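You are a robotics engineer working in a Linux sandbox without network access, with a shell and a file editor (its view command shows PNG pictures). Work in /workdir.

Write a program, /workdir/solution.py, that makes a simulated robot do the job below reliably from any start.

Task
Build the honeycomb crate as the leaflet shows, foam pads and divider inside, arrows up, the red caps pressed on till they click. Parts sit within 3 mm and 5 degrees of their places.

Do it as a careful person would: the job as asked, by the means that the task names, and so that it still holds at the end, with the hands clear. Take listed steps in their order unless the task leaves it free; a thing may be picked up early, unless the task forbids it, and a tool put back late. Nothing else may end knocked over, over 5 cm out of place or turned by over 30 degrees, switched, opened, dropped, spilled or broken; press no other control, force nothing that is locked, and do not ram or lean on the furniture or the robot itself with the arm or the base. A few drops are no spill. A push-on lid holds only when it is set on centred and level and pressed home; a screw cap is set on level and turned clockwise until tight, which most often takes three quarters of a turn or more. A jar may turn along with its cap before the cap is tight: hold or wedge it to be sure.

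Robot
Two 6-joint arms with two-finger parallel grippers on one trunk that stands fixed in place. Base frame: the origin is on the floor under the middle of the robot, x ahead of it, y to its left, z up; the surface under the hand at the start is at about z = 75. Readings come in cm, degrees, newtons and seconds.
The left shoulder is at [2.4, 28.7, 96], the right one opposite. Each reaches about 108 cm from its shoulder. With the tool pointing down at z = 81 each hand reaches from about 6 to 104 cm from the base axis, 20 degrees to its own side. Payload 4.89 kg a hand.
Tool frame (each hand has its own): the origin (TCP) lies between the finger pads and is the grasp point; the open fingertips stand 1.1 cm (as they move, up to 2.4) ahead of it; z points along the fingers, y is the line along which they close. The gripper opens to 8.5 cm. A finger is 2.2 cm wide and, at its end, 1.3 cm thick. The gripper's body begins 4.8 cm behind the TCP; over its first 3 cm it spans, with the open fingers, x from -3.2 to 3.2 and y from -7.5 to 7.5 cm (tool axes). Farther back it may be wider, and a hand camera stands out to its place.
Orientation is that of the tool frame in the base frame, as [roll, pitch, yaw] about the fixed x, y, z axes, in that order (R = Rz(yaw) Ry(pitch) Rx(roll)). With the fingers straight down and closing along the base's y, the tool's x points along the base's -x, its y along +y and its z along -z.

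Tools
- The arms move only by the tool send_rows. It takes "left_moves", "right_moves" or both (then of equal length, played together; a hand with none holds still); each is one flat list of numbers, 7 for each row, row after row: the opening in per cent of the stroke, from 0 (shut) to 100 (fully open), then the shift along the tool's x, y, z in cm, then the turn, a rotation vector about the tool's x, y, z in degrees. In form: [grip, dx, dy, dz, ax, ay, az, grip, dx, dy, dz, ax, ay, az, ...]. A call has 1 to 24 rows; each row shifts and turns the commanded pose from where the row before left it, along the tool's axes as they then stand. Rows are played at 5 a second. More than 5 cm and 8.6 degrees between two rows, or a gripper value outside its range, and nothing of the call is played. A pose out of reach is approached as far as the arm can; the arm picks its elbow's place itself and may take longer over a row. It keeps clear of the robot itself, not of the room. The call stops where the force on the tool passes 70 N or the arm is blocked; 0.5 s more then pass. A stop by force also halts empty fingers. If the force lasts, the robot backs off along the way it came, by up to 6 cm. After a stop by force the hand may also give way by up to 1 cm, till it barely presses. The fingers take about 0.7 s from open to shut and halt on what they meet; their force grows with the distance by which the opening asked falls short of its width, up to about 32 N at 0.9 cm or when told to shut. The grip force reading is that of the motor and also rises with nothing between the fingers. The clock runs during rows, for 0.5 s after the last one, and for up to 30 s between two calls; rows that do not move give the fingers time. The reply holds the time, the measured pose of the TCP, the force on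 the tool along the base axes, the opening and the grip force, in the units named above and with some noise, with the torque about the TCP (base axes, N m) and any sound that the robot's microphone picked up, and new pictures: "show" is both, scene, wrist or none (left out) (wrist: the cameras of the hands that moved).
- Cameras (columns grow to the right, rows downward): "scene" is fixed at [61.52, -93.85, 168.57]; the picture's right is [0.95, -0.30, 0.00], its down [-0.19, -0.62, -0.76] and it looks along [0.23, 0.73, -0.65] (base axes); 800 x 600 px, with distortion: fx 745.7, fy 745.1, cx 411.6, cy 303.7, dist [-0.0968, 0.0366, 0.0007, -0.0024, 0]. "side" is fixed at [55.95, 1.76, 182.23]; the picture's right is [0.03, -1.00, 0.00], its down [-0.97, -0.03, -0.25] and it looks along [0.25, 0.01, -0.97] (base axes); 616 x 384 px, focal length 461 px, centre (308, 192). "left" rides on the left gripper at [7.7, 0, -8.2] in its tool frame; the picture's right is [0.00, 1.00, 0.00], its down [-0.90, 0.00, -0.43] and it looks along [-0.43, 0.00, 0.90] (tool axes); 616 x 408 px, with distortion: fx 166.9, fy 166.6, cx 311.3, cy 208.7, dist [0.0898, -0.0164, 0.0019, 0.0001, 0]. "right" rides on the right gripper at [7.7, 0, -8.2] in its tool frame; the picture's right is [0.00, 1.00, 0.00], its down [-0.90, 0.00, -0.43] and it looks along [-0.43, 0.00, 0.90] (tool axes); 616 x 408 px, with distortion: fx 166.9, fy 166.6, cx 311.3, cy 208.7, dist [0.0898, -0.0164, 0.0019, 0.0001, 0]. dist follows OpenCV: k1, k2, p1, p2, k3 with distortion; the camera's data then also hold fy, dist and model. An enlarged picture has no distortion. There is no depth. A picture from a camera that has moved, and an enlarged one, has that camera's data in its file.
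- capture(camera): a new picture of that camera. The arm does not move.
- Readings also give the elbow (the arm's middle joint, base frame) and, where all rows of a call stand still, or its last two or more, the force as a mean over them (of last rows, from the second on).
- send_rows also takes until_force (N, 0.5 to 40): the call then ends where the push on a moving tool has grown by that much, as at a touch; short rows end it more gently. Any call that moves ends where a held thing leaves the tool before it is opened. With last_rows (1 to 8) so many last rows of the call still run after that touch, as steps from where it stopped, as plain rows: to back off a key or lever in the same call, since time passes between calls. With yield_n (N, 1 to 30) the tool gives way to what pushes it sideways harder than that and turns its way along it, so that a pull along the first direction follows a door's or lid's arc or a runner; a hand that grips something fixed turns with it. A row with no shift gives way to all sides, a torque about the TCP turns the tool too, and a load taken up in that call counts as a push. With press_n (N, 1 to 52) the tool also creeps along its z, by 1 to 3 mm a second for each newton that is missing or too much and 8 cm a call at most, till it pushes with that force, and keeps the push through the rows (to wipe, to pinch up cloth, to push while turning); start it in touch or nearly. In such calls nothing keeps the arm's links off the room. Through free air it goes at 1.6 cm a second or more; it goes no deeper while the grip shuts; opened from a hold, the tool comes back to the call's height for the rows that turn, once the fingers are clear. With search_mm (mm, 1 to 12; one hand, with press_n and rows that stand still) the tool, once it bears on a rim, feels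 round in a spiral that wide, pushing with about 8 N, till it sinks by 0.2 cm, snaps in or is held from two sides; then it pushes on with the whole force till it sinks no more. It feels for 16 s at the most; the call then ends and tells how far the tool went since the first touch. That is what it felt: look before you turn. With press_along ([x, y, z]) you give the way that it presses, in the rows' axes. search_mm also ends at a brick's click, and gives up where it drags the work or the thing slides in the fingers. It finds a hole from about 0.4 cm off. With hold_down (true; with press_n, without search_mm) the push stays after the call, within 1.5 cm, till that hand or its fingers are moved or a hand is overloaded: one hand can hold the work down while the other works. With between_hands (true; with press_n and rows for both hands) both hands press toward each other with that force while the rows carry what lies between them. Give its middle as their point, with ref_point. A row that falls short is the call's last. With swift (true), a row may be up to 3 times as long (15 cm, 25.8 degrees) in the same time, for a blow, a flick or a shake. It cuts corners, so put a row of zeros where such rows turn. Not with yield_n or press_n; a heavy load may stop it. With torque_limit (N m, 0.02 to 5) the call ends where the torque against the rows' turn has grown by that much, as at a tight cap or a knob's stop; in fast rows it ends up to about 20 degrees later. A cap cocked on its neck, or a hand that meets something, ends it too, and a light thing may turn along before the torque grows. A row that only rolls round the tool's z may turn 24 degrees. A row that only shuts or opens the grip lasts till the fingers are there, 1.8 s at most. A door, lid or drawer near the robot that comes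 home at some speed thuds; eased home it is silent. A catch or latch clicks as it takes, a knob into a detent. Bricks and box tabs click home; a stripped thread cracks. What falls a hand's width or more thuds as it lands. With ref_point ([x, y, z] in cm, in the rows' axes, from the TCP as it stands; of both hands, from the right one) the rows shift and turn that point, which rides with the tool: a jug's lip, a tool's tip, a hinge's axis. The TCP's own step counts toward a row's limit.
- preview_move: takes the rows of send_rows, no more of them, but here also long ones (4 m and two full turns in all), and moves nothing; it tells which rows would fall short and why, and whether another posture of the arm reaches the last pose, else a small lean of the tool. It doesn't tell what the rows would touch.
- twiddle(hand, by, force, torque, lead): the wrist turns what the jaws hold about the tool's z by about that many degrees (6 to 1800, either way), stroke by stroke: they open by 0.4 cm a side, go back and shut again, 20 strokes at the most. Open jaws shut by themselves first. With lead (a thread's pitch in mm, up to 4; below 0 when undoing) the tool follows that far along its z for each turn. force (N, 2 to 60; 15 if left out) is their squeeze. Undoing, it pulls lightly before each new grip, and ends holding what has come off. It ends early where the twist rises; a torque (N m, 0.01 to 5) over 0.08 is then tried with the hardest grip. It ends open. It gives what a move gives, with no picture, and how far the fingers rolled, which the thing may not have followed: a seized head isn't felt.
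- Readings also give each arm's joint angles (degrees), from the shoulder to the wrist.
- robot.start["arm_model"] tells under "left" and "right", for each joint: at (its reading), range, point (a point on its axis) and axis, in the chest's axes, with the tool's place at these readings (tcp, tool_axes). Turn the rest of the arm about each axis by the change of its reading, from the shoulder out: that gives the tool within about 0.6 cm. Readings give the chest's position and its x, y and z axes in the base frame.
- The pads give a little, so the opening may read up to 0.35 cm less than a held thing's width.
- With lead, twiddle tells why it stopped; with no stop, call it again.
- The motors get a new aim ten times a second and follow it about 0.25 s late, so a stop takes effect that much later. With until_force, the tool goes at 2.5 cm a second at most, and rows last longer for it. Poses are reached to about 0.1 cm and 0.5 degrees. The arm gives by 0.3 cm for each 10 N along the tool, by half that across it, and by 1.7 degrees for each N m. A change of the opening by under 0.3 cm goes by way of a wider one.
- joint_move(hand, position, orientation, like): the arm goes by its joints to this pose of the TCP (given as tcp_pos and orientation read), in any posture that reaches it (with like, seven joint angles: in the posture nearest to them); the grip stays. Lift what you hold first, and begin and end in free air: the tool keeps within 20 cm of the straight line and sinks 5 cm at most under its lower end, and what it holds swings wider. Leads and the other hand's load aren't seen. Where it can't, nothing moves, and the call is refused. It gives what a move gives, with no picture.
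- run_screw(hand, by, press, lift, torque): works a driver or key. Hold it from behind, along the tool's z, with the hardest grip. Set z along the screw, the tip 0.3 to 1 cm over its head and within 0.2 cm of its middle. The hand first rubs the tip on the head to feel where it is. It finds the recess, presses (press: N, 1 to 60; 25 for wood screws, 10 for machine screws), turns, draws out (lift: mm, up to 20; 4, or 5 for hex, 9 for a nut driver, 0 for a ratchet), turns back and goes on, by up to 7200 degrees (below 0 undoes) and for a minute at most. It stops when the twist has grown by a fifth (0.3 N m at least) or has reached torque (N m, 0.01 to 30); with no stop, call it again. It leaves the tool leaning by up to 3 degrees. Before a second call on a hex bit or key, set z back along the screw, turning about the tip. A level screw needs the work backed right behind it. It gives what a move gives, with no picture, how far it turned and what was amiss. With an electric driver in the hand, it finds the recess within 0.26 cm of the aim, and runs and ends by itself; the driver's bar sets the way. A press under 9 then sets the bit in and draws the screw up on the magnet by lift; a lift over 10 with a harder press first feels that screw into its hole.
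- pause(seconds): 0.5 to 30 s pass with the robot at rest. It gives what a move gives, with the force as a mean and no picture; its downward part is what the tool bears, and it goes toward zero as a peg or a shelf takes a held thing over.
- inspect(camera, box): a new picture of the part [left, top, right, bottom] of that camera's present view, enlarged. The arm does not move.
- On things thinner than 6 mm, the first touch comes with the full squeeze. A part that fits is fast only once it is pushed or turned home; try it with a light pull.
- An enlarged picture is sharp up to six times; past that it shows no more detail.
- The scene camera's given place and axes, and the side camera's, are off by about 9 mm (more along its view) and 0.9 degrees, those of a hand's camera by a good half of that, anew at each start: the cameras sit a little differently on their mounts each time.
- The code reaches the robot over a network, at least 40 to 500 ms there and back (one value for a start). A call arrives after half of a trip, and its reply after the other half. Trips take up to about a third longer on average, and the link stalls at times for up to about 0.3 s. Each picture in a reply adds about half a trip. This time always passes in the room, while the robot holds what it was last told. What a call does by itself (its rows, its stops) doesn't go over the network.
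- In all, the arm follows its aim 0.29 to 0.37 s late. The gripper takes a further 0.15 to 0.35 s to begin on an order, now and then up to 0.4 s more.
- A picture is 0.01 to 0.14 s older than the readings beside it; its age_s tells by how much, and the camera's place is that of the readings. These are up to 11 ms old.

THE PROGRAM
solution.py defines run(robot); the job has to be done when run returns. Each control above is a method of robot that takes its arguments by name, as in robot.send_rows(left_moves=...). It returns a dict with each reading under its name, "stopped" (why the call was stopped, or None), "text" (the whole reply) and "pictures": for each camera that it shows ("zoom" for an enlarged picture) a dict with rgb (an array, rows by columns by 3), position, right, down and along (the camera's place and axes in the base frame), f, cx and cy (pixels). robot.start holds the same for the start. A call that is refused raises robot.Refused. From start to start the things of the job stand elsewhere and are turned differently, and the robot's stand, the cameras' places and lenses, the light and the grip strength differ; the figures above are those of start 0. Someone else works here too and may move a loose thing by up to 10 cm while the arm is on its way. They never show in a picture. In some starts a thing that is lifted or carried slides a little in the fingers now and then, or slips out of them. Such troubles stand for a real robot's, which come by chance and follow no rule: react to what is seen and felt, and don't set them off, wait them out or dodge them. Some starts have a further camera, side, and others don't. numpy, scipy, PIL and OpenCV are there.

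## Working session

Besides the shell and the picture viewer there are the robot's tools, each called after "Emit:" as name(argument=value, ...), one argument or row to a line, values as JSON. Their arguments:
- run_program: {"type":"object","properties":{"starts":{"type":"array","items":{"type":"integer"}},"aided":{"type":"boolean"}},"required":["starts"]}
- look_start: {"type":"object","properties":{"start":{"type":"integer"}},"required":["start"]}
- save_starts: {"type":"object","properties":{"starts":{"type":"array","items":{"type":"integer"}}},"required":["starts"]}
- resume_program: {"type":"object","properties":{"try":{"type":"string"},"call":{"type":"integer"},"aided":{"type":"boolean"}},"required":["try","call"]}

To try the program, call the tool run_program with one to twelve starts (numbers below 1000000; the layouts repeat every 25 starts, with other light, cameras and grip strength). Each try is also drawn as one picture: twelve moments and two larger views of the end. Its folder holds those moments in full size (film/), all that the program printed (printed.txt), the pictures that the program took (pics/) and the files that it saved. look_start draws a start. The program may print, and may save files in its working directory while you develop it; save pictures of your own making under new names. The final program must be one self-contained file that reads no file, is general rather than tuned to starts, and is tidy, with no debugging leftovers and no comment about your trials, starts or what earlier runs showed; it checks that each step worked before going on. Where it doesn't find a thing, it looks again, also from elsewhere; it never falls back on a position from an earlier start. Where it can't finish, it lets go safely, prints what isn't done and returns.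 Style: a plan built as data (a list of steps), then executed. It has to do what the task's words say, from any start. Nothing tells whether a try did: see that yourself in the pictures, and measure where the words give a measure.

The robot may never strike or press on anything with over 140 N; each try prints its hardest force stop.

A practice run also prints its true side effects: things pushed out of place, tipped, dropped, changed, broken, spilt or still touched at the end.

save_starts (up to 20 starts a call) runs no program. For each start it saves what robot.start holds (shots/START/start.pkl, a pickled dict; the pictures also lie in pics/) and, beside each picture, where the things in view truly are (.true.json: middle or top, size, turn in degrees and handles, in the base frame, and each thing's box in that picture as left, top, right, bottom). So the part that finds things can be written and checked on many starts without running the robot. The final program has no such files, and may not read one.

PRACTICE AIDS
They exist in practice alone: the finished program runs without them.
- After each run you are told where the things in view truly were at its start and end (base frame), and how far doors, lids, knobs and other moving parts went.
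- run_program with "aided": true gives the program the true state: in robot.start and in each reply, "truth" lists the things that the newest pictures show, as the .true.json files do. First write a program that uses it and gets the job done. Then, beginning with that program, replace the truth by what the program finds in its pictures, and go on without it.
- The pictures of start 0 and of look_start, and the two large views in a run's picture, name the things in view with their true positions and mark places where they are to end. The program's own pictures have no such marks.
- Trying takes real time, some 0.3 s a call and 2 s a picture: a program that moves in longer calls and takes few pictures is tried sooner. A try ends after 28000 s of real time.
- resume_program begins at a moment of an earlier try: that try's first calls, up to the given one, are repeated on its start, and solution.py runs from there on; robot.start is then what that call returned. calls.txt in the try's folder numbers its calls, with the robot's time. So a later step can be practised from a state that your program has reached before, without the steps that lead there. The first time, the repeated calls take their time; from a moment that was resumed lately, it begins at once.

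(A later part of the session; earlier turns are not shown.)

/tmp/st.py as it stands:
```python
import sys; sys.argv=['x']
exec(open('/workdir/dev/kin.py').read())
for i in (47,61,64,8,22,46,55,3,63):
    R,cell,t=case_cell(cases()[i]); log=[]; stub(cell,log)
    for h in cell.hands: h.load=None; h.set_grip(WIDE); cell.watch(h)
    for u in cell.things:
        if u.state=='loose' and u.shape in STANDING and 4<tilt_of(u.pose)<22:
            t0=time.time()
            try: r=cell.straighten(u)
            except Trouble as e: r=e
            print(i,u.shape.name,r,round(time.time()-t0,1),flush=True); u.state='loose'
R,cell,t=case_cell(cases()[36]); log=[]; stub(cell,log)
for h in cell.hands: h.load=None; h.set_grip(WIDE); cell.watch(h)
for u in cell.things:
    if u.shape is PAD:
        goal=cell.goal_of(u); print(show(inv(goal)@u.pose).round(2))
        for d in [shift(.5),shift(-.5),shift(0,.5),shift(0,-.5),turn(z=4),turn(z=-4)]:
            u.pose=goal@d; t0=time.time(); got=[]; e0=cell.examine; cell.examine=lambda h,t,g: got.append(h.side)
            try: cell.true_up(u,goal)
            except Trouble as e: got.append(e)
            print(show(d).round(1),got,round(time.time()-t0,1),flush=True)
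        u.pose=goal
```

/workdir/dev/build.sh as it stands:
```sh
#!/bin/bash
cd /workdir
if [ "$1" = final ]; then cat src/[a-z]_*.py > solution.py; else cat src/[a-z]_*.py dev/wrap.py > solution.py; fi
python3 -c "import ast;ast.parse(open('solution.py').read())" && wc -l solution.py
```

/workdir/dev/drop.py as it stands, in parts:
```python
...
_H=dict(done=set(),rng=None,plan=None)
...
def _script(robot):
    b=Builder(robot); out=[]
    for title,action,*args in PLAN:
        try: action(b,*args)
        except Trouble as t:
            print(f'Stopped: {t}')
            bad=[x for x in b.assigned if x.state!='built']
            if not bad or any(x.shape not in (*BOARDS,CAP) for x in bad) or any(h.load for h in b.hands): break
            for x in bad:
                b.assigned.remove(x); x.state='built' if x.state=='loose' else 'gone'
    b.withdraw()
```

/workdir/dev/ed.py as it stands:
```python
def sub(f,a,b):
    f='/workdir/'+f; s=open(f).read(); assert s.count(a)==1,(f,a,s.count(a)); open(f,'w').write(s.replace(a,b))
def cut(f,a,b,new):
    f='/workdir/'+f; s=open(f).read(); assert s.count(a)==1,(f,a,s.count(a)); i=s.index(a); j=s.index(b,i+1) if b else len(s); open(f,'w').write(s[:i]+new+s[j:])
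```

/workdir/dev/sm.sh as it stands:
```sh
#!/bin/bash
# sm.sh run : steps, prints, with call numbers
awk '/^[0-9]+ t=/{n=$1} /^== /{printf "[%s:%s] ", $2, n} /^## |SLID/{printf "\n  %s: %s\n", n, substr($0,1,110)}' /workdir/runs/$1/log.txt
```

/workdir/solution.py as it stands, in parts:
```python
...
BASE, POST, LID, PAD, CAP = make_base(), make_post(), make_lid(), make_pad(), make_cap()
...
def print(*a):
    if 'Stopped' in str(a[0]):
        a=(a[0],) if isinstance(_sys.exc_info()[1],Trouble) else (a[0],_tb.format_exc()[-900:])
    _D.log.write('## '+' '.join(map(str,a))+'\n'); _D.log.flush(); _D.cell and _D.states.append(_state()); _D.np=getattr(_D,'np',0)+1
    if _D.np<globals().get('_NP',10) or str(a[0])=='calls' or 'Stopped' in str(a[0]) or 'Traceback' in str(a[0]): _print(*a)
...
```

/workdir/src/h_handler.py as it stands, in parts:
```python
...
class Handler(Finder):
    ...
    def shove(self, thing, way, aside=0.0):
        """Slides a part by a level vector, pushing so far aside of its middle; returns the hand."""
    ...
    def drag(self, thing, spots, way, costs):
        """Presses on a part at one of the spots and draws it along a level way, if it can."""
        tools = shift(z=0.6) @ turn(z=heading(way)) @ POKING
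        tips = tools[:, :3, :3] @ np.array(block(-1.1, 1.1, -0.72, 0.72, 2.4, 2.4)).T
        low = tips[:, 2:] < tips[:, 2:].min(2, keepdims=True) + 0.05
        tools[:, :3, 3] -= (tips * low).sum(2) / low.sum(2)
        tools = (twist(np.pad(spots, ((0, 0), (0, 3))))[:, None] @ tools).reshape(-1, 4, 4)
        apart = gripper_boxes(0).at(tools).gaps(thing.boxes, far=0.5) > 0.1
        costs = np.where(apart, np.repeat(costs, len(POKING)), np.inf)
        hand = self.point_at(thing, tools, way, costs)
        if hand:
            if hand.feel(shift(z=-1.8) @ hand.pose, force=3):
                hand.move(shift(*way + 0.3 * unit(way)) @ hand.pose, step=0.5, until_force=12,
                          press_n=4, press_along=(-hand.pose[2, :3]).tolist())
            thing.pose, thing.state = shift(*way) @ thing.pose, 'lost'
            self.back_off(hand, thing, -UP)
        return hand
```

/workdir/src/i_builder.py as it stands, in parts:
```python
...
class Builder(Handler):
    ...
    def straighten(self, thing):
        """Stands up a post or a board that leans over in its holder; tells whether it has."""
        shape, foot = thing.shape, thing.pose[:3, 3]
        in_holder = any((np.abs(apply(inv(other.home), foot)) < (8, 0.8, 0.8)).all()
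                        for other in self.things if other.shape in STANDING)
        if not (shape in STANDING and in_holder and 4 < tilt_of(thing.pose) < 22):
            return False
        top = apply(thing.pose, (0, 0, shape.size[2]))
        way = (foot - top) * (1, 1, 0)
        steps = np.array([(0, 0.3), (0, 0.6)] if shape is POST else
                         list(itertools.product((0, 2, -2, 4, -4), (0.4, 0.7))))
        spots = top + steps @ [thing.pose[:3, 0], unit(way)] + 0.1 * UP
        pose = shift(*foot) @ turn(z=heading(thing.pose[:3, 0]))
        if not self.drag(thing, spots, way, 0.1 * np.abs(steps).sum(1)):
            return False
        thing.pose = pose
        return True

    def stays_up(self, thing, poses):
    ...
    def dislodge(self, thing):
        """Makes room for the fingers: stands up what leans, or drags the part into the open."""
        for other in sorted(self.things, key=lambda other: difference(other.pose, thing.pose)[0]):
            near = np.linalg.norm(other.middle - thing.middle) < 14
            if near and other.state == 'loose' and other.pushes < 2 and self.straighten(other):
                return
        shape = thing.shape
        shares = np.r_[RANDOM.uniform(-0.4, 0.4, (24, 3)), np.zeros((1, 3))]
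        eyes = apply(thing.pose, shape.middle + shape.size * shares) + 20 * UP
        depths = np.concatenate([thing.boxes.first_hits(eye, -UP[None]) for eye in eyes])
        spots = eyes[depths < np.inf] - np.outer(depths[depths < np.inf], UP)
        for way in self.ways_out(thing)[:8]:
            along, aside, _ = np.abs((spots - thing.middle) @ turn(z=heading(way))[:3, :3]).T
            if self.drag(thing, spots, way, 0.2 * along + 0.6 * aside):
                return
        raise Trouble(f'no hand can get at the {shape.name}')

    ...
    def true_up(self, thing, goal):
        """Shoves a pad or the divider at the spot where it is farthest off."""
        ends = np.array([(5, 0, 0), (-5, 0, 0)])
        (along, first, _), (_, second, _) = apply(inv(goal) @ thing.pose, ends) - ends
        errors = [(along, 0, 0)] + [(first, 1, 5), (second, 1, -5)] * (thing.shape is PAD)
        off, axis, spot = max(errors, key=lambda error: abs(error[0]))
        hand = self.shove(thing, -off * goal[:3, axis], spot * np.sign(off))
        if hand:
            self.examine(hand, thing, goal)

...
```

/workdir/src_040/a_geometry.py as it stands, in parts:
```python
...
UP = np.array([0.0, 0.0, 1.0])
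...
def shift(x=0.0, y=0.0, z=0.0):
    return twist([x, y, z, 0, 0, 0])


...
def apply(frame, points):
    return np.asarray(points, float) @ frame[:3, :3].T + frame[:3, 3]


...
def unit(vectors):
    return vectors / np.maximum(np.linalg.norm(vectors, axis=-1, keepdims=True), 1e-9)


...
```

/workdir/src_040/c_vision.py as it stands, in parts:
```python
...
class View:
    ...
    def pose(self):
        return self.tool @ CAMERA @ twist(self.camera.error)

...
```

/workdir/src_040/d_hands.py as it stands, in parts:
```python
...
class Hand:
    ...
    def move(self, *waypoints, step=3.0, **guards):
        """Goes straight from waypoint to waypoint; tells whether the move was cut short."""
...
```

```bash
cd /workdir; python3 - <<'E'
exec(open('dev/ed.py').read())
sub('src/h_handler.py','''                hand.move(shift(*way + 0.3 * unit(way)) @ hand.pose, step=0.5, until_force=12,
                          press_n=4, press_along=(-hand.pose[2, :3]).tolist())
            thing.pose, thing.state = shift(*way) @ thing.pose, 'lost'
''','''                hand.move(shift(*way) @ hand.pose, step=0.5, until_force=12, press_n=4,
                          press_along=(-hand.pose[2, :3]).tolist())
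            thing.pose = shift(*way) @ thing.pose
''')
sub('src/i_builder.py','''        if not self.drag(thing, spots, way, 0.1 * np.abs(steps).sum(1)):
            return False
        thing.pose = pose
        return True
''','''        if not self.drag(thing, spots, way + 0.3 * unit(way), 0.1 * np.abs(steps).sum(1)):
            return False
        thing.pose, thing.state = pose, 'lost'
        return True
''')
sub('src/i_builder.py','''            if self.drag(thing, spots, way, 0.2 * along + 0.6 * aside):
                return
''','''            if self.drag(thing, spots, way + 0.3 * unit(way), 0.2 * along + 0.6 * aside):
                thing.state = 'lost'
                return
''')
sub('src/i_builder.py','''        """Shoves a pad or the divider at the spot where it is farthest off."""''','''        """Shoves or drags a pad or the divider at the spot where it is farthest off."""''')
sub('src/i_builder.py','''        hand = self.shove(thing, -off * goal[:3, axis], spot * np.sign(off))
        if hand:
''','''        way, xs = -off * goal[:3, axis], np.arange(-6.0, 7.0)
        spots = apply(thing.pose, np.outer(xs, (1, 0, 0)) + thing.shape.size[2] * UP)
        hand = (self.shove(thing, way, spot * np.sign(off))
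                or self.drag(thing, spots, way, 0.3 * np.abs(xs - spot)))
        if hand:
''')
E
dev/build.sh; sed -i 's/^for i in (47.*/for i in ():/' /tmp/st.py; timeout 500 python3 /tmp/st.py 2>&1 | tail -40
```

```text
2659 solution.py
[-0.09  0.    0.    0.    0.    0.15]
[0.5 0.  0.  0.  0.  0. ] ['left'] 2.9
[-0.5  0.   0.   0.   0.   0. ] ['left'] 0.3
[0.  0.5 0.  0.  0.  0. ] ['left'] 3.1
[ 0.  -0.5  0.   0.   0.   0. ] ['left'] 0.5
[0. 0. 0. 0. 0. 4.] ['left'] 3.1
[ 0.  0.  0.  0.  0. -4.] ['left'] 0.5
[-0.65  0.    0.09 -1.72 -0.37 -0.21]
[0.5 0.  0.  0.  0.  0. ] ['left'] 3.2
[-0.5  0.   0.   0.   0.   0. ] ['left'] 2.9
[0.  0.5 0.  0.  0.  0. ] ['left'] 0.4
[ 0.  -0.5  0.   0.   0.   0. ] ['right'] 0.8
[0. 0. 0. 0. 0. 4.] ['left'] 0.8
[ 0.  0.  0.  0.  0. -4.] ['right'] 0.8
```

```bash
cd /workdir; python3 - <<'E'
exec(open('dev/ed.py').read())
sub('dev/drop.py','''        try: action(b,*args)
''','''        try:
            action(b,*args)
            if title=='stand the divider' and _H['rng'].uniform()<globals().get('_PADS',0):
                r=_H['rng']; p=[t for t in b.things if t.shape is PAD][r.integers(2)]; old=p.pose.copy(); way=[(0.6,0,0),(-0.6,0,0),(0,0.6,0),(0,-0.6,0)][r.integers(4)]
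                xs=np.arange(-6.,7); h=b.drag(p,apply(p.pose,np.outer(xs,(1,0,0))+2*UP),np.array(way,float),0.3*np.abs(xs)); p.pose=old; p.pushes=0; print('NUDGED',way,h and h.side)
''')
E
dev/build.sh; (echo "_DROP={'long wall':0.3,'short wall':0.4,'divider':0.3,'post':0.15,'lid':0.25,'cap':0.08,'pad':0.05}; _PADS=0.35"; cat dev/drop.py) >> solution.py
```

```text
2659 solution.py
```

Emit:
run_program(
  starts=[80,81,82,83,84,85,86,87,88,89,90,91],
  aided=true,
)

```text
start 80: the program ran to its end; ended at 2920 s after 1022 calls; force stops 0; side effects: none; picture: runs/040_start80/film.png
truly, at the start (base frame, cm): corner post middle [90.5, -16.0, 82.1], turned -90.0 degrees; corner post middle [90.5, -20.0, 82.1], turned 0.0 degrees; corner post middle [89.5, -25.0, 82.1], turned 90.0 degrees; corner post middle [89.5, -31.0, 82.1], turned 180.0 degrees; short wall middle [66.4, -24.5, 80.8], turned -90.0 degrees; short wall middle [69.7, -24.5, 80.8], turned -90.0 degrees; white divider middle [73.0, -24.5, 80.0], turned -90.0 degrees; long wall middle [76.3, -24.5, 80.8], turned -90.0 degrees; long wall middle [79.6, -24.5, 80.8], turned -90.0 degrees; foam pad middle [88.9, 31.3, 76.0], turned -94.0 degrees; foam pad middle [100.7, 31.1, 76.0], turned -71.0 degrees; crate lid middle [73.5, 36.2, 77.2], turned -83.0 degrees; corner cap middle [92.2, 18.6, 75.9], turned 16.0 degrees; corner cap middle [93.2, 10.5, 75.9], turned 16.0 degrees; corner cap middle [89.7, 1.3, 75.9], turned 1.0 degrees; corner cap middle [92.7, -4.1, 75.9], turned 29.0 degrees
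truly, at the end (base frame, cm): corner post middle [81.9, 14.0, 86.6], turned -180.0 degrees; corner post middle [68.7, -5.9, 86.6], turned 0.0 degrees; corner post middle [82.0, -5.9, 86.6], turned 90.0 degrees; corner post middle [68.5, 14.0, 86.6], turned -90.0 degrees; short wall middle [75.2, 14.6, 85.3], turned -180.0 degrees; short wall middle [75.3, -6.5, 85.3], turned -180.0 degrees; white divider middle [75.2, 4.1, 84.5], turned -90.0 degrees; long wall middle [68.0, 4.0, 85.3], turned -90.0 degrees; long wall middle [77.3, -18.8, 77.5], turned -89.0 degrees; foam pad middle [78.9, 4.1, 81.3], turned -90.0 degrees; foam pad middle [71.5, 4.0, 81.3], turned -90.0 degrees; crate lid middle [75.3, 4.0, 92.5], turned -90.0 degrees; corner cap middle [82.4, 14.6, 92.7], turned 35.0 degrees; corner cap middle [68.0, 14.5, 92.7], turned 10.0 degrees; corner cap middle [68.1, -6.5, 92.7], turned 40.0 degrees; corner cap middle [82.5, -6.4, 92.7], turned 25.0 degrees
the cap is not where it was; trying again
the cap slipped out of the fingers; trying again
the long wall slipped out of the fingers; trying again
the long wall slipped out of the fingers; trying again
the long wall is not to be found; trying again
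Stopped: the long wall is not to be found
calls 1022 pictures 315 cpu 588 clock 2920.4 wall 2919 threads 2

start 81: the program ran to its end; ended at 1382 s after 664 calls; force stops 0; side effects: none; picture: runs/040_start81/film.png
truly, at the start (base frame, cm): corner post middle [90.5, -16.0, 82.1], turned -90.0 degrees; corner post middle [90.5, -20.0, 82.1], turned 0.0 degrees; corner post middle [89.5, -25.0, 82.1], turned 90.0 degrees; corner post middle [89.5, -31.0, 82.1], turned 180.0 degrees; short wall middle [66.4, -24.5, 80.8], turned -90.0 degrees; short wall middle [69.7, -24.5, 80.8], turned -90.0 degrees; white divider middle [73.0, -24.5, 80.0], turned -90.0 degrees; long wall middle [76.3, -24.5, 80.8], turned -90.0 degrees; long wall middle [79.6, -24.5, 80.8], turned -90.0 degrees; foam pad middle [90.6, 33.1, 76.0], turned -90.0 degrees; foam pad middle [97.0, 31.0, 76.0], turned -90.0 degrees; crate lid middle [74.3, 33.0, 77.2], turned -86.0 degrees; corner cap middle [90.1, 17.0, 75.9], turned -24.0 degrees; corner cap middle [94.0, 11.4, 75.9], turned 7.0 degrees; corner cap middle [92.6, 5.8, 75.9], turned 11.0 degrees; corner cap middle [93.5, -1.3, 75.9], turned -28.0 degrees
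truly, at the end (base frame, cm): corner post middle [81.7, 14.1, 86.6], turned 179.0 degrees; corner post middle [68.4, -5.9, 86.6], turned 0.0 degrees; corner post middle [81.7, -5.8, 86.6], turned 89.0 degrees; corner post middle [68.4, 14.0, 86.6], turned -90.0 degrees; short wall middle [75.1, -6.4, 85.3], turned 0.0 degrees; short wall middle [75.1, 14.6, 85.3], turned 0.0 degrees; white divider middle [75.1, 4.1, 84.5], turned -90.0 degrees; long wall middle [67.9, 4.1, 85.3], turned -90.0 degrees; long wall middle [82.3, 4.1, 85.3], turned -90.0 degrees; foam pad middle [78.9, 3.9, 81.3], turned 90.0 degrees; foam pad middle [71.5, 4.3, 81.3], turned -90.0 degrees; crate lid middle [75.0, 4.0, 92.5], turned -90.0 degrees; corner cap middle [67.9, -6.5, 92.7], turned -49.0 degrees; corner cap middle [67.9, 14.6, 92.7], turned -5.0 degrees; corner cap middle [82.3, 14.6, 92.7], turned 64.0 degrees; corner cap middle [82.3, -6.4, 92.7], turned 66.0 degrees
the cap is not where it was left; trying again
NUDGED (0, -0.6, 0) left
the fingers did not get hold of the long wall; trying again
  #460 right [67.74, -18.57, 103.34] [-0.1  0.   1.3]  ['heard: thud']
the short wall slipped out of the fingers; trying again
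calls 664 pictures 180 cpu 161 clock 1381.9 wall 1535 threads 2

start 82: the program ran to its end; ended at 1957 s after 804 calls; force stops 0; side effects: none; picture: runs/040_start82/film.png
truly, at the start (base frame, cm): corner post middle [90.5, -16.0, 82.1], turned -90.0 degrees; corner post middle [90.5, -20.0, 82.1], turned 0.0 degrees; corner post middle [89.5, -25.0, 82.1], turned 90.0 degrees; corner post middle [89.5, -31.0, 82.1], turned 180.0 degrees; short wall middle [66.4, -24.5, 80.8], turned -90.0 degrees; short wall middle [69.7, -24.5, 80.8], turned -90.0 degrees; white divider middle [73.0, -24.5, 80.0], turned -90.0 degrees; long wall middle [76.3, -24.5, 80.8], turned -90.0 degrees; long wall middle [79.6, -24.5, 80.8], turned -90.0 degrees; foam pad middle [90.1, 32.3, 76.0], turned -93.0 degrees; foam pad middle [97.0, 31.0, 76.0], turned -90.0 degrees; crate lid middle [72.6, 36.0, 77.2], turned -83.0 degrees; corner cap middle [89.5, 17.5, 75.9], turned -2.0 degrees; corner cap middle [94.8, 8.5, 75.9], turned -32.0 degrees; corner cap middle [95.7, 2.6, 75.9], turned 2.0 degrees; corner cap middle [94.4, -4.5, 75.9], turned 21.0 degrees
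truly, at the end (base frame, cm): corner post middle [81.8, 14.0, 86.6], turned 179.0 degrees; corner post middle [68.5, -5.9, 86.6], turned 0.0 degrees; corner post middle [81.7, -5.9, 86.6], turned 91.0 degrees; corner post middle [68.5, 14.1, 86.6], turned -91.0 degrees; short wall middle [75.1, -6.5, 85.3], turned 180.0 degrees; short wall middle [75.2, 14.6, 85.3], turned 180.0 degrees; white divider middle [75.1, 4.2, 84.5], turned -90.0 degrees; long wall middle [68.0, 4.1, 85.3], turned -90.0 degrees; long wall middle [82.3, 4.0, 85.3], turned -90.0 degrees; foam pad middle [78.8, 4.0, 81.3], turned -90.0 degrees; foam pad middle [71.4, 4.2, 81.3], turned -90.0 degrees; crate lid middle [75.2, 4.1, 92.5], turned -90.0 degrees; corner cap middle [68.0, 14.6, 92.7], turned -12.0 degrees; corner cap middle [82.4, 14.6, 92.7], turned -45.0 degrees; corner cap middle [82.3, -6.4, 92.7], turned 25.0 degrees; corner cap middle [67.9, -6.4, 92.7], turned 17.0 degrees
the cap slipped out of the fingers; trying again
the post slipped out of the fingers; trying again
NUDGED (0.6, 0, 0) left
the short wall slipped out of the fingers; trying again
calls 804 pictures 206 cpu 317 clock 1957.4 wall 2142 threads 2

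start 83: the program ran to its end; ended at 2537 s after 1039 calls; force stops 0; side effects: none; picture: runs/040_start83/film.png
truly, at the start (base frame, cm): corner post middle [90.5, -16.0, 82.1], turned -90.0 degrees; corner post middle [90.5, -20.0, 82.1], turned 0.0 degrees; corner post middle [89.5, -25.0, 82.1], turned 90.0 degrees; corner post middle [89.5, -31.0, 82.1], turned 180.0 degrees; short wall middle [66.4, -24.5, 80.8], turned -90.0 degrees; short wall middle [69.7, -24.5, 80.8], turned -90.0 degrees; white divider middle [73.0, -24.5, 80.0], turned -90.0 degrees; long wall middle [76.3, -24.5, 80.8], turned -90.0 degrees; long wall middle [79.6, -24.5, 80.8], turned -90.0 degrees; foam pad middle [88.8, 30.4, 76.0], turned -92.0 degrees; foam pad middle [99.1, 31.7, 76.0], turned -74.0 degrees; crate lid middle [72.7, 36.7, 77.2], turned -83.0 degrees; corner cap middle [89.7, 12.7, 75.9], turned 6.0 degrees; corner cap middle [94.6, 10.5, 75.9], turned -14.0 degrees; corner cap middle [92.4, 1.3, 75.9], turned -16.0 degrees; corner cap middle [89.6, -5.9, 75.9], turned 0.0 degrees
truly, at the end (base frame, cm): corner post middle [81.9, -5.9, 86.6], turned 90.0 degrees; corner post middle [68.6, -6.0, 86.6], turned 0.0 degrees; corner post middle [81.8, 14.0, 86.6], turned -179.0 degrees; corner post middle [68.5, 14.0, 86.6], turned -90.0 degrees; short wall middle [62.6, -17.9, 76.5], turned -108.0 degrees; short wall middle [75.1, 14.5, 85.3], turned 0.0 degrees; white divider middle [75.1, 4.1, 84.5], turned -90.0 degrees; long wall middle [68.0, 4.0, 85.3], turned -90.0 degrees; long wall middle [82.4, 4.0, 85.3], turned -90.0 degrees; foam pad middle [78.8, 4.0, 81.3], turned -90.0 degrees; foam pad middle [71.6, 4.0,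 81.3], turned -90.0 degrees; crate lid middle [75.1, 4.0, 92.5], turned -90.0 degrees; corner cap middle [68.0, -6.5, 92.7], turned -1.0 degrees; corner cap middle [67.9, 14.5, 92.7], turned -28.0 degrees; corner cap middle [82.3, 14.5, 92.7], turned -14.0 degrees; corner cap middle [82.4, -6.4, 92.7], turned -37.0 degrees
the long wall slipped out of the fingers; trying again
  #415 right [72.56, -13.5, 101.85] [-0.2 -0.9 -0.3]  ['heard: thud']
the short wall slipped out of the fingers; trying again
  #913 left [61.6, -16.94, 83.06] [-0.6  0.9 -0.1]  ['can: row 4 (row 4: the arm would meet the other arm; short by 0.5 cm and 0.0 degrees)']
there is no free way for the left hand; trying again
Stopped: there is no free way for the left hand
calls 1039 pictures 283 cpu 451 clock 2536.5 wall 2501 threads 2

start 84: the program ran to its end; ended at 1195 s after 410 calls; force stops 0; side effects: kd post3 on the floor; picture: runs/040_start84/film.png
truly, at the start (base frame, cm): corner post middle [90.5, -16.0, 82.1], turned -90.0 degrees; corner post middle [90.5, -20.0, 82.1], turned 0.0 degrees; corner post middle [89.5, -25.0, 82.1], turned 90.0 degrees; corner post middle [89.5, -31.0, 82.1], turned 180.0 degrees; short wall middle [66.4, -24.5, 80.8], turned -90.0 degrees; short wall middle [69.7, -24.5, 80.8], turned -90.0 degrees; white divider middle [73.0, -24.5, 80.0], turned -90.0 degrees; long wall middle [76.3, -24.5, 80.8], turned -90.0 degrees; long wall middle [79.6, -24.5, 80.8], turned -90.0 degrees; foam pad middle [87.8, 31.2, 76.0], turned -98.0 degrees; foam pad middle [96.5, 29.1, 76.0], turned -96.0 degrees; crate lid middle [73.0, 36.2, 77.2], turned -92.0 degrees; corner cap middle [92.8, 12.0, 75.9], turned 15.0 degrees; corner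 cap middle [90.0, 6.0, 75.9], turned -1.0 degrees; corner cap middle [95.5, 0.8, 75.9], turned 18.0 degrees; corner cap middle [96.6, -4.6, 75.9], turned 11.0 degrees
truly, at the end (base frame, cm): corner post middle [90.5, -16.0, 82.1], turned -90.0 degrees; corner post middle [90.5, -20.0, 82.1], turned 0.0 degrees; corner post middle [89.5, -25.0, 82.1], turned 90.0 degrees; corner post middle [5.1, 47.3, 1.5], turned -166.0 degrees; short wall middle [66.4, -24.5, 80.8], turned -90.0 degrees; short wall middle [69.7, -24.5, 80.8], turned -90.0 degrees; white divider middle [73.0, -24.5, 80.0], turned -90.0 degrees; long wall middle [76.3, -24.5, 80.8], turned -90.0 degrees; long wall middle [79.6, -24.5, 80.8], turned -90.0 degrees; foam pad middle [78.9, 3.9, 81.3], turned -90.0 degrees; foam pad middle [71.5, 4.0, 81.3], turned -90.0 degrees; crate lid middle [73.0, 36.2, 77.2], turned -92.0 degrees; corner cap middle [87.1, 33.0, 75.9], turned 4.0 degrees; corner cap middle [88.1, 39.8, 75.9], turned 83.0 degrees; corner cap middle [91.1, 28.0, 75.9], turned 13.0 degrees; corner cap middle [94.0, 35.9, 75.9], turned 31.0 degrees
the cap is not where it was; trying again
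  #210 right [69.1, 11.2, 97.03] [-0.8 -0.2  0.1]  ['heard: thud']
the post slipped out of the fingers; trying again
the post is not to be found; trying again
Stopped: the post is not to be found
calls 410 pictures 136 cpu 282 clock 1194.8 wall 1479 threads 2

start 85: the program ran to its end; ended at 3090 s after 1092 calls; force stops 0; side effects: kd short0 on the floor; picture: runs/040_start85/film.png
truly, at the start (base frame, cm): corner post middle [90.5, -16.0, 82.1], turned -90.0 degrees; corner post middle [90.5, -20.0, 82.1], turned 0.0 degrees; corner post middle [89.5, -25.0, 82.1], turned 90.0 degrees; corner post middle [89.5, -31.0, 82.1], turned 180.0 degrees; short wall middle [66.4, -24.5, 80.8], turned -90.0 degrees; short wall middle [69.7, -24.5, 80.8], turned -90.0 degrees; white divider middle [73.0, -24.5, 80.0], turned -90.0 degrees; long wall middle [76.3, -24.5, 80.8], turned -90.0 degrees; long wall middle [79.6, -24.5, 80.8], turned -90.0 degrees; foam pad middle [88.7, 28.0, 76.0], turned -87.0 degrees; foam pad middle [97.0, 36.5, 76.0], turned -100.0 degrees; crate lid middle [73.5, 38.2, 77.2], turned -88.0 degrees; corner cap middle [92.2, 13.0, 75.9], turned -3.0 degrees; corner cap middle [95.6, 7.7, 75.9], turned -4.0 degrees; corner cap middle [91.6, 0.3, 75.9], turned -12.0 degrees; corner cap middle [97.9, -1.9, 75.9], turned -5.0 degrees
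truly, at the end (base frame, cm): corner post middle [81.8, -5.9, 86.6], turned 90.0 degrees; corner post middle [68.5, -6.0, 86.6], turned 0.0 degrees; corner post middle [81.7, 14.0, 86.6], turned 180.0 degrees; corner post middle [68.4, 14.0, 86.6], turned -90.0 degrees; short wall middle [47.2, -25.9, 0.5], turned -91.0 degrees; short wall middle [75.1, 14.6, 85.3], turned 0.0 degrees; white divider middle [75.2, 4.1, 84.5], turned -90.0 degrees; long wall middle [68.0, 4.0, 85.3], turned -90.0 degrees; long wall middle [82.3, 4.1, 85.3], turned -90.0 degrees; foam pad middle [78.9, 4.0, 81.3], turned -90.0 degrees; foam pad middle [71.5, 4.1, 81.3], turned -89.0 degrees; crate lid middle [73.5, 38.2, 77.2], turned -88.0 degrees; corner cap middle [88.1, 36.0, 75.9], turned -14.0 degrees; corner cap middle [88.2, 29.0, 75.9], turned -7.0 degrees; corner cap middle [90.1, 42.9, 75.9], turned 74.0 degrees; corner cap middle [94.1, 27.1, 75.9], turned 0.0 degrees
the post slipped out of the fingers; trying again
the post is not where it was; trying again
the divider slipped out of the fingers; trying again
  #792 right [68.54, -20.57, 96.84] [ 0.2 -0.6  1. ]  ['heard: thud']
the short wall slipped out of the fingers; trying again
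calls 1092 pictures 332 cpu 703 clock 3090.1 wall 3000 threads 2

start 86: the program ran to its end; ended at 2136 s after 904 calls; force stops 0; side effects: none; picture: runs/040_start86/film.png
truly, at the start (base frame, cm): corner post middle [90.5, -16.0, 82.1], turned -90.0 degrees; corner post middle [90.5, -20.0, 82.1], turned 0.0 degrees; corner post middle [89.5, -25.0, 82.1], turned 90.0 degrees; corner post middle [89.5, -31.0, 82.1], turned 180.0 degrees; short wall middle [66.4, -24.5, 80.8], turned -90.0 degrees; short wall middle [69.7, -24.5, 80.8], turned -90.0 degrees; white divider middle [73.0, -24.5, 80.0], turned -90.0 degrees; long wall middle [76.3, -24.5, 80.8], turned -90.0 degrees; long wall middle [79.6, -24.5, 80.8], turned -90.0 degrees; foam pad middle [90.3, 28.9, 76.0], turned -89.0 degrees; foam pad middle [98.8, 26.1, 76.0], turned -96.0 degrees; crate lid middle [75.4, 36.1, 77.2], turned -90.0 degrees; corner cap middle [96.5, 2.1, 75.9], turned 8.0 degrees; corner cap middle [92.1, 11.6, 75.9], turned 14.0 degrees; corner cap middle [90.5, 2.5, 75.9], turned 20.0 degrees; corner cap middle [89.4, -5.9, 75.9], turned -6.0 degrees
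truly, at the end (base frame, cm): corner post middle [82.0, -5.9, 86.6], turned 90.0 degrees; corner post middle [68.6, -6.0, 86.6], turned 0.0 degrees; corner post middle [81.9, 13.9, 86.6], turned 179.0 degrees; corner post middle [68.6, 13.9, 86.6], turned -89.0 degrees; short wall middle [75.2, 14.5, 85.3], turned 0.0 degrees; short wall middle [75.3, -6.5, 85.3], turned -179.0 degrees; white divider middle [75.3, 4.0, 84.5], turned -90.0 degrees; long wall middle [68.1, 4.0, 85.3], turned -90.0 degrees; long wall middle [82.5, 4.0, 85.3], turned -90.0 degrees; foam pad middle [79.1, 4.0, 81.3], turned -90.0 degrees; foam pad middle [71.5, 4.0, 81.3], turned -90.0 degrees; crate lid middle [75.3, 4.0, 92.5], turned -90.0 degrees; corner cap middle [68.1, -6.6, 92.7], turned -9.0 degrees; corner cap middle [82.4, 14.5, 92.7], turned 7.0 degrees; corner cap middle [68.1, 14.5, 92.7], turned 9.0 degrees; corner cap middle [82.5, -6.5, 92.7], turned -13.0 degrees
  #250 right [84.82, -9.62, 94.73] [-0.4  0.2  0.5]  ['heard: thud']
the post slipped out of the fingers; trying again
  #353 right [73.26, -21.63, 104.2] [ 0.5  0.1 -0.3]  ['heard: thud']
the divider slipped out of the fingers; trying again
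  #470 right [81.13, -12.31, 106.75] [ 0.6 -0.5 -0.1]  ['heard: thud']
calls 904 pictures 248 cpu 321 clock 2135.9 wall 2194 threads 2

start 87: the program ran to its end; ended at 1299 s after 675 calls; force stops 0; side effects: none; picture: runs/040_start87/film.png
truly, at the start (base frame, cm): corner post middle [90.5, -16.0, 82.1], turned -90.0 degrees; corner post middle [90.5, -20.0, 82.1], turned 0.0 degrees; corner post middle [89.5, -25.0, 82.1], turned 90.0 degrees; corner post middle [89.5, -31.0, 82.1], turned 180.0 degrees; short wall middle [66.4, -24.5, 80.8], turned -90.0 degrees; short wall middle [69.7, -24.5, 80.8], turned -90.0 degrees; white divider middle [73.0, -24.5, 80.0], turned -90.0 degrees; long wall middle [76.3, -24.5, 80.8], turned -90.0 degrees; long wall middle [79.6, -24.5, 80.8], turned -90.0 degrees; foam pad middle [89.9, 28.5, 76.0], turned -89.0 degrees; foam pad middle [102.8, 30.4, 76.0], turned -62.0 degrees; crate lid middle [73.5, 37.3, 77.2], turned -80.0 degrees; corner cap middle [91.4, 17.0, 75.9], turned 10.0 degrees; corner cap middle [89.8, 5.7, 75.9], turned -7.0 degrees; corner cap middle [89.9, 0.3, 75.9], turned -5.0 degrees; corner cap middle [90.7, -8.6, 75.9], turned -3.0 degrees
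truly, at the end (base frame, cm): corner post middle [82.0, -5.9, 86.6], turned 90.0 degrees; corner post middle [68.6, -5.9, 86.6], turned 2.0 degrees; corner post middle [81.9, 14.0, 86.6], turned -179.0 degrees; corner post middle [68.6, 14.0, 86.6], turned -90.0 degrees; short wall middle [75.3, -6.4, 85.3], turned 180.0 degrees; short wall middle [75.2, 14.6, 85.3], turned -180.0 degrees; white divider middle [75.2, 4.0, 84.5], turned -90.0 degrees; long wall middle [68.0, 4.1, 85.3], turned -90.0 degrees; long wall middle [82.5, 4.1, 85.3], turned -90.0 degrees; foam pad middle [79.0, 4.0, 81.3], turned -90.0 degrees; foam pad middle [71.5, 4.1, 81.3], turned -90.0 degrees; crate lid middle [75.3, 4.0, 92.5], turned -90.0 degrees; corner cap middle [82.4, 14.6, 92.7], turned -1.0 degrees; corner cap middle [68.0, 14.5, 92.7], turned -20.0 degrees; corner cap middle [82.5, -6.5, 92.7], turned 4.0 degrees; corner cap middle [68.1, -6.5, 92.7], turned 18.0 degrees
the cap slipped out of the fingers; trying again
  #295 right [86.2, -10.92, 94.36] [-0.4 -0.5  0. ]  ['heard: thud']
the post slipped out of the fingers; trying again
the fingers did not get hold of the cap; trying again
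calls 675 pictures 177 cpu 162 clock 1299.0 wall 1447 threads 2

start 88: the program ran to its end; ended at 1274 s after 666 calls; force stops 0; side effects: none; picture: runs/040_start88/film.png
truly, at the start (base frame, cm): corner post middle [90.5, -16.0, 82.1], turned -90.0 degrees; corner post middle [90.5, -20.0, 82.1], turned 0.0 degrees; corner post middle [89.5, -25.0, 82.1], turned 90.0 degrees; corner post middle [89.5, -31.0, 82.1], turned 180.0 degrees; short wall middle [66.4, -24.5, 80.8], turned -90.0 degrees; short wall middle [69.7, -24.5, 80.8], turned -90.0 degrees; white divider middle [73.0, -24.5, 80.0], turned -90.0 degrees; long wall middle [76.3, -24.5, 80.8], turned -90.0 degrees; long wall middle [79.6, -24.5, 80.8], turned -90.0 degrees; foam pad middle [89.2, 31.7, 76.0], turned -94.0 degrees; foam pad middle [96.4, 31.5, 76.0], turned -92.0 degrees; crate lid middle [74.9, 36.1, 77.2], turned -92.0 degrees; corner cap middle [96.8, 2.5, 75.9], turned 3.0 degrees; corner cap middle [91.4, 12.6, 75.9], turned -21.0 degrees; corner cap middle [89.9, 7.2, 75.9], turned -17.0 degrees; corner cap middle [93.9, -6.7, 75.9], turned -2.0 degrees
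truly, at the end (base frame, cm): corner post middle [81.8, -5.9, 86.6], turned 88.0 degrees; corner post middle [68.5, -5.9, 86.6], turned 1.0 degrees; corner post middle [81.8, 14.0, 86.6], turned -180.0 degrees; corner post middle [68.5, 14.0, 86.6], turned -90.0 degrees; short wall middle [75.1, 14.6, 85.3], turned 180.0 degrees; short wall middle [75.1, -6.4, 85.3], turned 0.0 degrees; white divider middle [75.1, 4.3, 84.5], turned -90.0 degrees; long wall middle [67.9, 4.1, 85.3], turned -90.0 degrees; long wall middle [82.4, 4.1, 85.3], turned -90.0 degrees; foam pad middle [78.8, 4.1, 81.3], turned -90.0 degrees; foam pad middle [71.5, 4.1, 81.3], turned -90.0 degrees; crate lid middle [75.1, 4.1, 92.5], turned -90.0 degrees; corner cap middle [82.3, -6.4, 92.7], turned -11.0 degrees; corner cap middle [82.4, 14.6, 92.7], turned -26.0 degrees; corner cap middle [67.9, -6.4, 92.7], turned 37.0 degrees; corner cap middle [68.0, 14.6, 92.7], turned -26.0 degrees
the cap slipped out of the fingers; trying again
the short wall slipped out of the fingers; trying again
the lid is not where it was; trying again
calls 666 pictures 168 cpu 155 clock 1274.1 wall 1389 threads 2

start 89: the program ran to its end; ended at 1788 s after 799 calls; force stops 0; side effects: none; picture: runs/040_start89/film.png
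truly, at the start (base frame, cm): corner post middle [90.5, -16.0, 82.1], turned -90.0 degrees; corner post middle [90.5, -20.0, 82.1], turned 0.0 degrees; corner post middle [89.5, -25.0, 82.1], turned 90.0 degrees; corner post middle [89.5, -31.0, 82.1], turned 180.0 degrees; short wall middle [66.4, -24.5, 80.8], turned -90.0 degrees; short wall middle [69.7, -24.5, 80.8], turned -90.0 degrees; white divider middle [73.0, -24.5, 80.0], turned -90.0 degrees; long wall middle [76.3, -24.5, 80.8], turned -90.0 degrees; long wall middle [79.6, -24.5, 80.8], turned -90.0 degrees; foam pad middle [89.2, 31.0, 76.0], turned -89.0 degrees; foam pad middle [97.5, 28.5, 76.0], turned -88.0 degrees; crate lid middle [73.6, 38.1, 77.2], turned -101.0 degrees; corner cap middle [90.5, 14.8, 75.9], turned 1.0 degrees; corner cap middle [92.7, 9.8, 75.9], turned -15.0 degrees; corner cap middle [90.1, 2.6, 75.9], turned -2.0 degrees; corner cap middle [96.1, 0.4, 75.9], turned -23.0 degrees
truly, at the end (base frame, cm): corner post middle [68.5, 14.0, 86.6], turned -90.0 degrees; corner post middle [68.5, -5.9, 86.6], turned 0.0 degrees; corner post middle [81.8, -5.9, 86.6], turned 88.0 degrees; corner post middle [81.7, 14.0, 86.6], turned -180.0 degrees; short wall middle [75.1, -6.4, 85.3], turned -180.0 degrees; short wall middle [75.1, 14.6, 85.3], turned 0.0 degrees; white divider middle [75.1, 4.1, 84.5], turned -90.0 degrees; long wall middle [67.9, 4.0, 85.3], turned -90.0 degrees; long wall middle [82.3, 4.0, 85.3], turned -90.0 degrees; foam pad middle [78.7, 4.0, 81.3], turned -90.0 degrees; foam pad middle [71.4, 4.1, 81.3], turned -91.0 degrees; crate lid middle [75.1, 4.0, 92.5], turned -90.0 degrees; corner cap middle [67.9, 14.5, 92.7], turned -17.0 degrees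; corner cap middle [82.3, 14.6, 92.7], turned -25.0 degrees; corner cap middle [67.9, -6.4, 92.7], turned -11.0 degrees; corner cap middle [82.3, -6.4, 92.7], turned -27.0 degrees
the cap slipped out of the fingers; trying again
the cap slipped out of the fingers; trying again
the post is not where it was; trying again
the post slipped out of the fingers; trying again
  #419 right [80.82, -8.73, 106.77] [ 0.4 -0.4 -1.1]  ['heard: thud']
calls 799 pictures 211 cpu 232 clock 1787.7 wall 1804 threads 2

start 90: the program ran to its end; ended at 3205 s after 1259 calls; force stops 0; side effects: kd cap2 is still touched; picture: runs/040_start90/film.png
truly, at the start (base frame, cm): corner post middle [90.5, -16.0, 82.1], turned -90.0 degrees; corner post middle [90.5, -20.0, 82.1], turned 0.0 degrees; corner post middle [89.5, -25.0, 82.1], turned 90.0 degrees; corner post middle [89.5, -31.0, 82.1], turned 180.0 degrees; short wall middle [66.4, -24.5, 80.8], turned -90.0 degrees; short wall middle [69.7, -24.5, 80.8], turned -90.0 degrees; white divider middle [73.0, -24.5, 80.0], turned -90.0 degrees; long wall middle [76.3, -24.5, 80.8], turned -90.0 degrees; long wall middle [79.6, -24.5, 80.8], turned -90.0 degrees; foam pad middle [89.3, 28.2, 76.0], turned -87.0 degrees; foam pad middle [96.6, 29.1, 76.0], turned -91.0 degrees; crate lid middle [73.7, 36.8, 77.2], turned -82.0 degrees; corner cap middle [94.3, 16.3, 75.9], turned -9.0 degrees; corner cap middle [90.8, 11.2, 75.9], turned 4.0 degrees; corner cap middle [90.0, -0.6, 75.9], turned 0.0 degrees; corner cap middle [96.8, -0.3, 75.9], turned 33.0 degrees
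truly, at the end (base frame, cm): corner post middle [81.8, -5.9, 86.6], turned 90.0 degrees; corner post middle [68.5, -6.0, 86.6], turned 0.0 degrees; corner post middle [81.7, 14.0, 86.6], turned 180.0 degrees; corner post middle [68.5, 13.9, 86.6], turned -90.0 degrees; short wall middle [75.1, 14.5, 85.3], turned 0.0 degrees; short wall middle [74.1, -21.9, 78.3], turned -90.0 degrees; white divider middle [75.1, 4.0, 84.5], turned -90.0 degrees; long wall middle [82.7, -23.6, 77.2], turned -88.0 degrees; long wall middle [82.3, 4.0, 85.3], turned -90.0 degrees; foam pad middle [78.8, 3.9, 81.3], turned -90.0 degrees; foam pad middle [71.4, 4.0, 81.3], turned -90.0 degrees; crate lid middle [75.1, 4.0, 92.5], turned -89.0 degrees; corner cap middle [67.9, 14.5, 92.7], turned 15.0 degrees; corner cap middle [71.1, 29.2, 76.4], turned 33.0 degrees; corner cap middle [82.4, 14.3, 99.3], turned 10.0 degrees; corner cap middle [94.1, 42.8, 75.9], turned 98.0 degrees
  #70 left [83.46, 14.67, 89.75] [-0.2  1.1  0. ]  ['heard: thud']
the pad slipped out of the fingers; trying again
the divider slipped out of the fingers; trying again
  #395 right [74.57, -18.68, 106.36] [ 0.2 -0.5  0.9]  ['heard: thud']
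the long wall slipped out of the fingers; trying again
Stopped: the long wall is not where it was
Stopped: the fingers did not get hold of the short wall
calls 1259 pictures 381 cpu 563 clock 3205.2 wall 3001 threads 2

start 91: the program ran to its end; ended at 2032 s after 855 calls; force stops 0; side effects: none; picture: runs/040_start91/film.png
truly, at the start (base frame, cm): corner post middle [90.5, -16.0, 82.1], turned -90.0 degrees; corner post middle [90.5, -20.0, 82.1], turned 0.0 degrees; corner post middle [89.5, -25.0, 82.1], turned 90.0 degrees; corner post middle [89.5, -31.0, 82.1], turned 180.0 degrees; short wall middle [66.4, -24.5, 80.8], turned -90.0 degrees; short wall middle [69.7, -24.5, 80.8], turned -90.0 degrees; white divider middle [73.0, -24.5, 80.0], turned -90.0 degrees; long wall middle [76.3, -24.5, 80.8], turned -90.0 degrees; long wall middle [79.6, -24.5, 80.8], turned -90.0 degrees; foam pad middle [88.8, 32.0, 76.0], turned -83.0 degrees; foam pad middle [97.0, 31.0, 76.0], turned -90.0 degrees; crate lid middle [72.1, 34.1, 77.2], turned -90.0 degrees; corner cap middle [90.1, 12.0, 75.9], turned 20.0 degrees; corner cap middle [95.9, 5.9, 75.9], turned -19.0 degrees; corner cap middle [91.6, -0.5, 75.9], turned -2.0 degrees; corner cap middle [91.3, -6.3, 75.9], turned -15.0 degrees
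truly, at the end (base frame, cm): corner post middle [81.9, 14.0, 86.6], turned -180.0 degrees; corner post middle [82.0, -5.9, 86.6], turned 90.0 degrees; corner post middle [68.6, -6.0, 86.6], turned 0.0 degrees; corner post middle [68.6, 14.0, 86.6], turned -90.0 degrees; short wall middle [75.2, 14.6, 85.3], turned 0.0 degrees; short wall middle [75.3, -6.5, 85.3], turned 0.0 degrees; white divider middle [75.2, 4.0, 84.5], turned -90.0 degrees; long wall middle [68.1, 4.0, 85.3], turned -90.0 degrees; long wall middle [82.5, 4.1, 85.3], turned -90.0 degrees; foam pad middle [78.9, 4.0, 81.3], turned -90.0 degrees; foam pad middle [71.6, 3.9, 81.3], turned -90.0 degrees; crate lid middle [75.3, 4.0, 92.5], turned -90.0 degrees; corner cap middle [82.4, 14.5, 92.7], turned 14.0 degrees; corner cap middle [68.1, 14.5, 92.7], turned -31.0 degrees; corner cap middle [82.5, -6.5, 92.7], turned -12.0 degrees; corner cap middle [68.1, -6.5, 92.7], turned -16.0 degrees
  #227 right [75.43, -11.05, 97.74] [-0.2 -0.1 -0.2]  ['heard: thud']
the post slipped out of the fingers; trying again
the divider slipped out of the fingers; trying again
  #455 right [70.1, -13.53, 105.62] [ 0.  -0.4 -0.3]  ['heard: thud']
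the short wall slipped out of the fingers; trying again
calls 855 pictures 227 cpu 342 clock 2031.8 wall 2206 threads 2
```

```bash
cd /workdir; for s in 80 83 84 85 90; do echo "--- $s"; dev/sm.sh 040_start$s | cut -c1-200; echo; done
```

```text
--- 80
[0:] [1:32] [2:131] [3:149] [4:169] 
  190: ## the cap is not where it was; trying again

  238: ## DROP cap row 6

  238: ## the cap slipped out of the fingers; trying again
[5:289] [6:310] [7:333] [8:354] [9:375] [10:398] [11:407] 
  421: ## DROP long wall row 10

  421: ## the long wall slipped out of the fingers; trying again

  457: ## DROP long wall row 5

  457: ## the long wall slipped out of the fingers; trying again

  569: ## the long wall is not to be found; trying again

  669: ## Stopped: the long wall is not to be found
[12:669] 
  682: ## the long wall is not where it was; trying again

  723:    hold long wall True 2.05 0.2 SLID
[13:755] [14:763] 
  778: ## DROP short wall row 24

  778: ## the short wall slipped out of the fingers; trying again
[15:832] [16:864] [17:872] 
  884: ## DROP lid row 10

  884: ## the lid slipped out of the fingers; trying again
[18:926] [19:949] [20:968] [21:990] [22:1012] 
  1022: ## calls 1022 pictures 315 cpu 588 clock 2920.4 wall 2919 threads 2

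--- 83
[0:] [1:32] [2:68] [3:90] [4:111] [5:188] [6:210] [7:230] [8:251] [9:273] [10:295] [11:304] [12:332] 
  347: ## DROP long wall row 18

  347: ## the long wall slipped out of the fingers; trying again
[13:371] [14:377] [15:404] 
  415: ##   #415 right [72.56, -13.5, 101.85] [-0.2 -0.9 -0.3]  ['heard: thud']

  417: ## DROP short wall row 6

  417: ## the short wall slipped out of the fingers; trying again

  913: ##   #913 left [61.6, -16.94, 83.06] [-0.6  0.9 -0.1]  ['can: row 4 (row 4: the arm would meet the other arm; 

  913: ## there is no free way for the left hand; trying again

  914: ##   #914 left [61.6, -16.94, 83.06] [-0.1  0.   1.4]  ['can: row 1 (row 1: the arm would meet the other arm; 

  914: ## there is no free way for the left hand; trying again

  915: ##   #915 left [61.6, -16.94, 83.06] [ 0.1  0.4 -0.1]  ['can: row 1 (row 1: the arm would meet the other arm; 

  915: ## there is no free way for the left hand; trying again

  916: ##   #916 left [61.6, -16.94, 83.06] [ 0.   0.  -0.1]  ['can: row 1 (row 1: the arm would meet the other arm; 

  916: ## there is no free way for the left hand; trying again

  917: ##   #917 left [61.6, -16.94, 83.06] [ 0.2 -0.9 -1.3]  ['can: row 1 (row 1: the arm would meet the other arm; 

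  917: ## there is no free way for the left hand; trying again

  918: ##   #918 left [61.6, -16.94, 83.06] [ 0.7 -0.6  0.1]  ['can: row 1 (row 1: the arm would meet the other arm; 

  918: ## there is no free way for the left hand; trying again

  919: ##   #919 left [61.6, -16.94, 83.06] [-0.1  1.2 -0.4]  ['can: row 1 (row 1: the arm would meet the other arm; 

  919: ## Stopped: there is no free way for the left hand
[16:919] 
  920: ##   #920 left [61.6, -16.94, 83.06] [-0.3 -0.2  0.6]  ['can: row 1 (row 1: the arm would meet the other arm; 
[17:926] [18:945] [19:966] [20:988] [21:1007] [22:1029] 
  1039: ## calls 1039 pictures 283 cpu 451 clock 2536.5 wall 2501 threads 2

--- 84
[0:] [1:32] [2:59] [3:77] [4:100] 
  164: ## the cap is not where it was; trying again
[5:199] 
  210: ##   #210 right [69.1, 11.2, 97.03] [-0.8 -0.2  0.1]  ['heard: thud']

  212: ## DROP post row 23

  212: ## the post slipped out of the fingers; trying again

  311: ## the post is not to be found; trying again

  406: ## Stopped: the post is not to be found

  410: ## calls 410 pictures 136 cpu 282 clock 1194.8 wall 1479 threads 2

--- 85
[0:] [1:32] [2:61] [3:78] [4:100] [5:177] [6:199] [7:220] 
  233: ## DROP post row 9

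  233: ## the post slipped out of the fingers; trying again

  353: ## the post is not where it was; trying again
[8:413] [9:451] 
  467: ## DROP divider row 2

  467: ## the divider slipped out of the fingers; trying again
[10:565] [11:574] [12:706] [13:737] [14:746] [15:776] 
  792: ##   #792 right [68.54, -20.57, 96.84] [ 0.2 -0.6  1. ]  ['heard: thud']

  794: ## DROP short wall row 2

  794: ## the short wall slipped out of the fingers; trying again

  1005: ## the short wall is not where it was; trying again

  1092: ##  2689, in _script

  1092: ## calls 1092 pictures 332 cpu 703 clock 3090.1 wall 3000 threads 2

--- 90
[0:] [1:32] [2:59] 
  70: ##   #70 left [83.46, 14.67, 89.75] [-0.2  1.1  0. ]  ['heard: thud']

  72: ## DROP pad row 5

  72: ## the pad slipped out of the fingers; trying again
[3:104] [4:125] [5:204] [6:226] [7:246] [8:266] [9:287] 
  300: ## DROP divider row 2

  300: ## the divider slipped out of the fingers; trying again
[10:344] [11:353] [12:382] 
  395: ##   #395 right [74.57, -18.68, 106.36] [ 0.2 -0.5  0.9]  ['heard: thud']

  397: ## DROP long wall row 5

  397: ## the long wall slipped out of the fingers; trying again

  426: ## the long wall is not where it was; trying again

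  454: ## the long wall is not where it was; trying again

  481: ## the long wall is not where it was; trying again

  508: ## the long wall is not where it was; trying again

  536: ## the long wall is not where it was; trying again

  566: ## the long wall is not where it was; trying again

  593: ## Stopped: the long wall is not where it was
[13:593] [14:601] 
  637: ##   #637 right [69.99, -18.83, 104.99] [-0.1  0.1 -0.3]  ['heard: thud']

  639: ## DROP short wall row 10

  639: ## the short wall slipped out of the fingers; trying again
[15:692] 
  771: ## the fingers did not get hold of the short wall; trying again

  907: ## the fingers did not get hold of the short wall; trying again

  943: ## the fingers did not get hold of the short wall; trying again

  980: ## the fingers did not get hold of the short wall; trying again

  1013: ## the fingers did not get hold of the short wall; trying again

  1047: ## the fingers did not get hold of the short wall; trying again

  1083: ## the fingers did not get hold of the short wall; trying again

  1118: ## Stopped: the fingers did not get hold of the short wall
[16:1118] [17:1127] 
  1130: ## the lid is not where it was; trying again
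[18:1174] 
  1186: ##   #1186 left [70.56, 15.99, 99.99] [ 0.7  0.5 -1.5] stopped in row 16 (left hand): the held thing left the 

  1186: ## the cap slipped out of the fingers; trying again
[19:1247] 
  1259: ## ~~~~~~~~~^^^^^^^^^^^^^^^^^^^^^^^^^^^^^^^^^^^^^

  1259: ## calls 1259 pictures 381 cpu 563 clock 3205.2 wall 3001 threads 2
```

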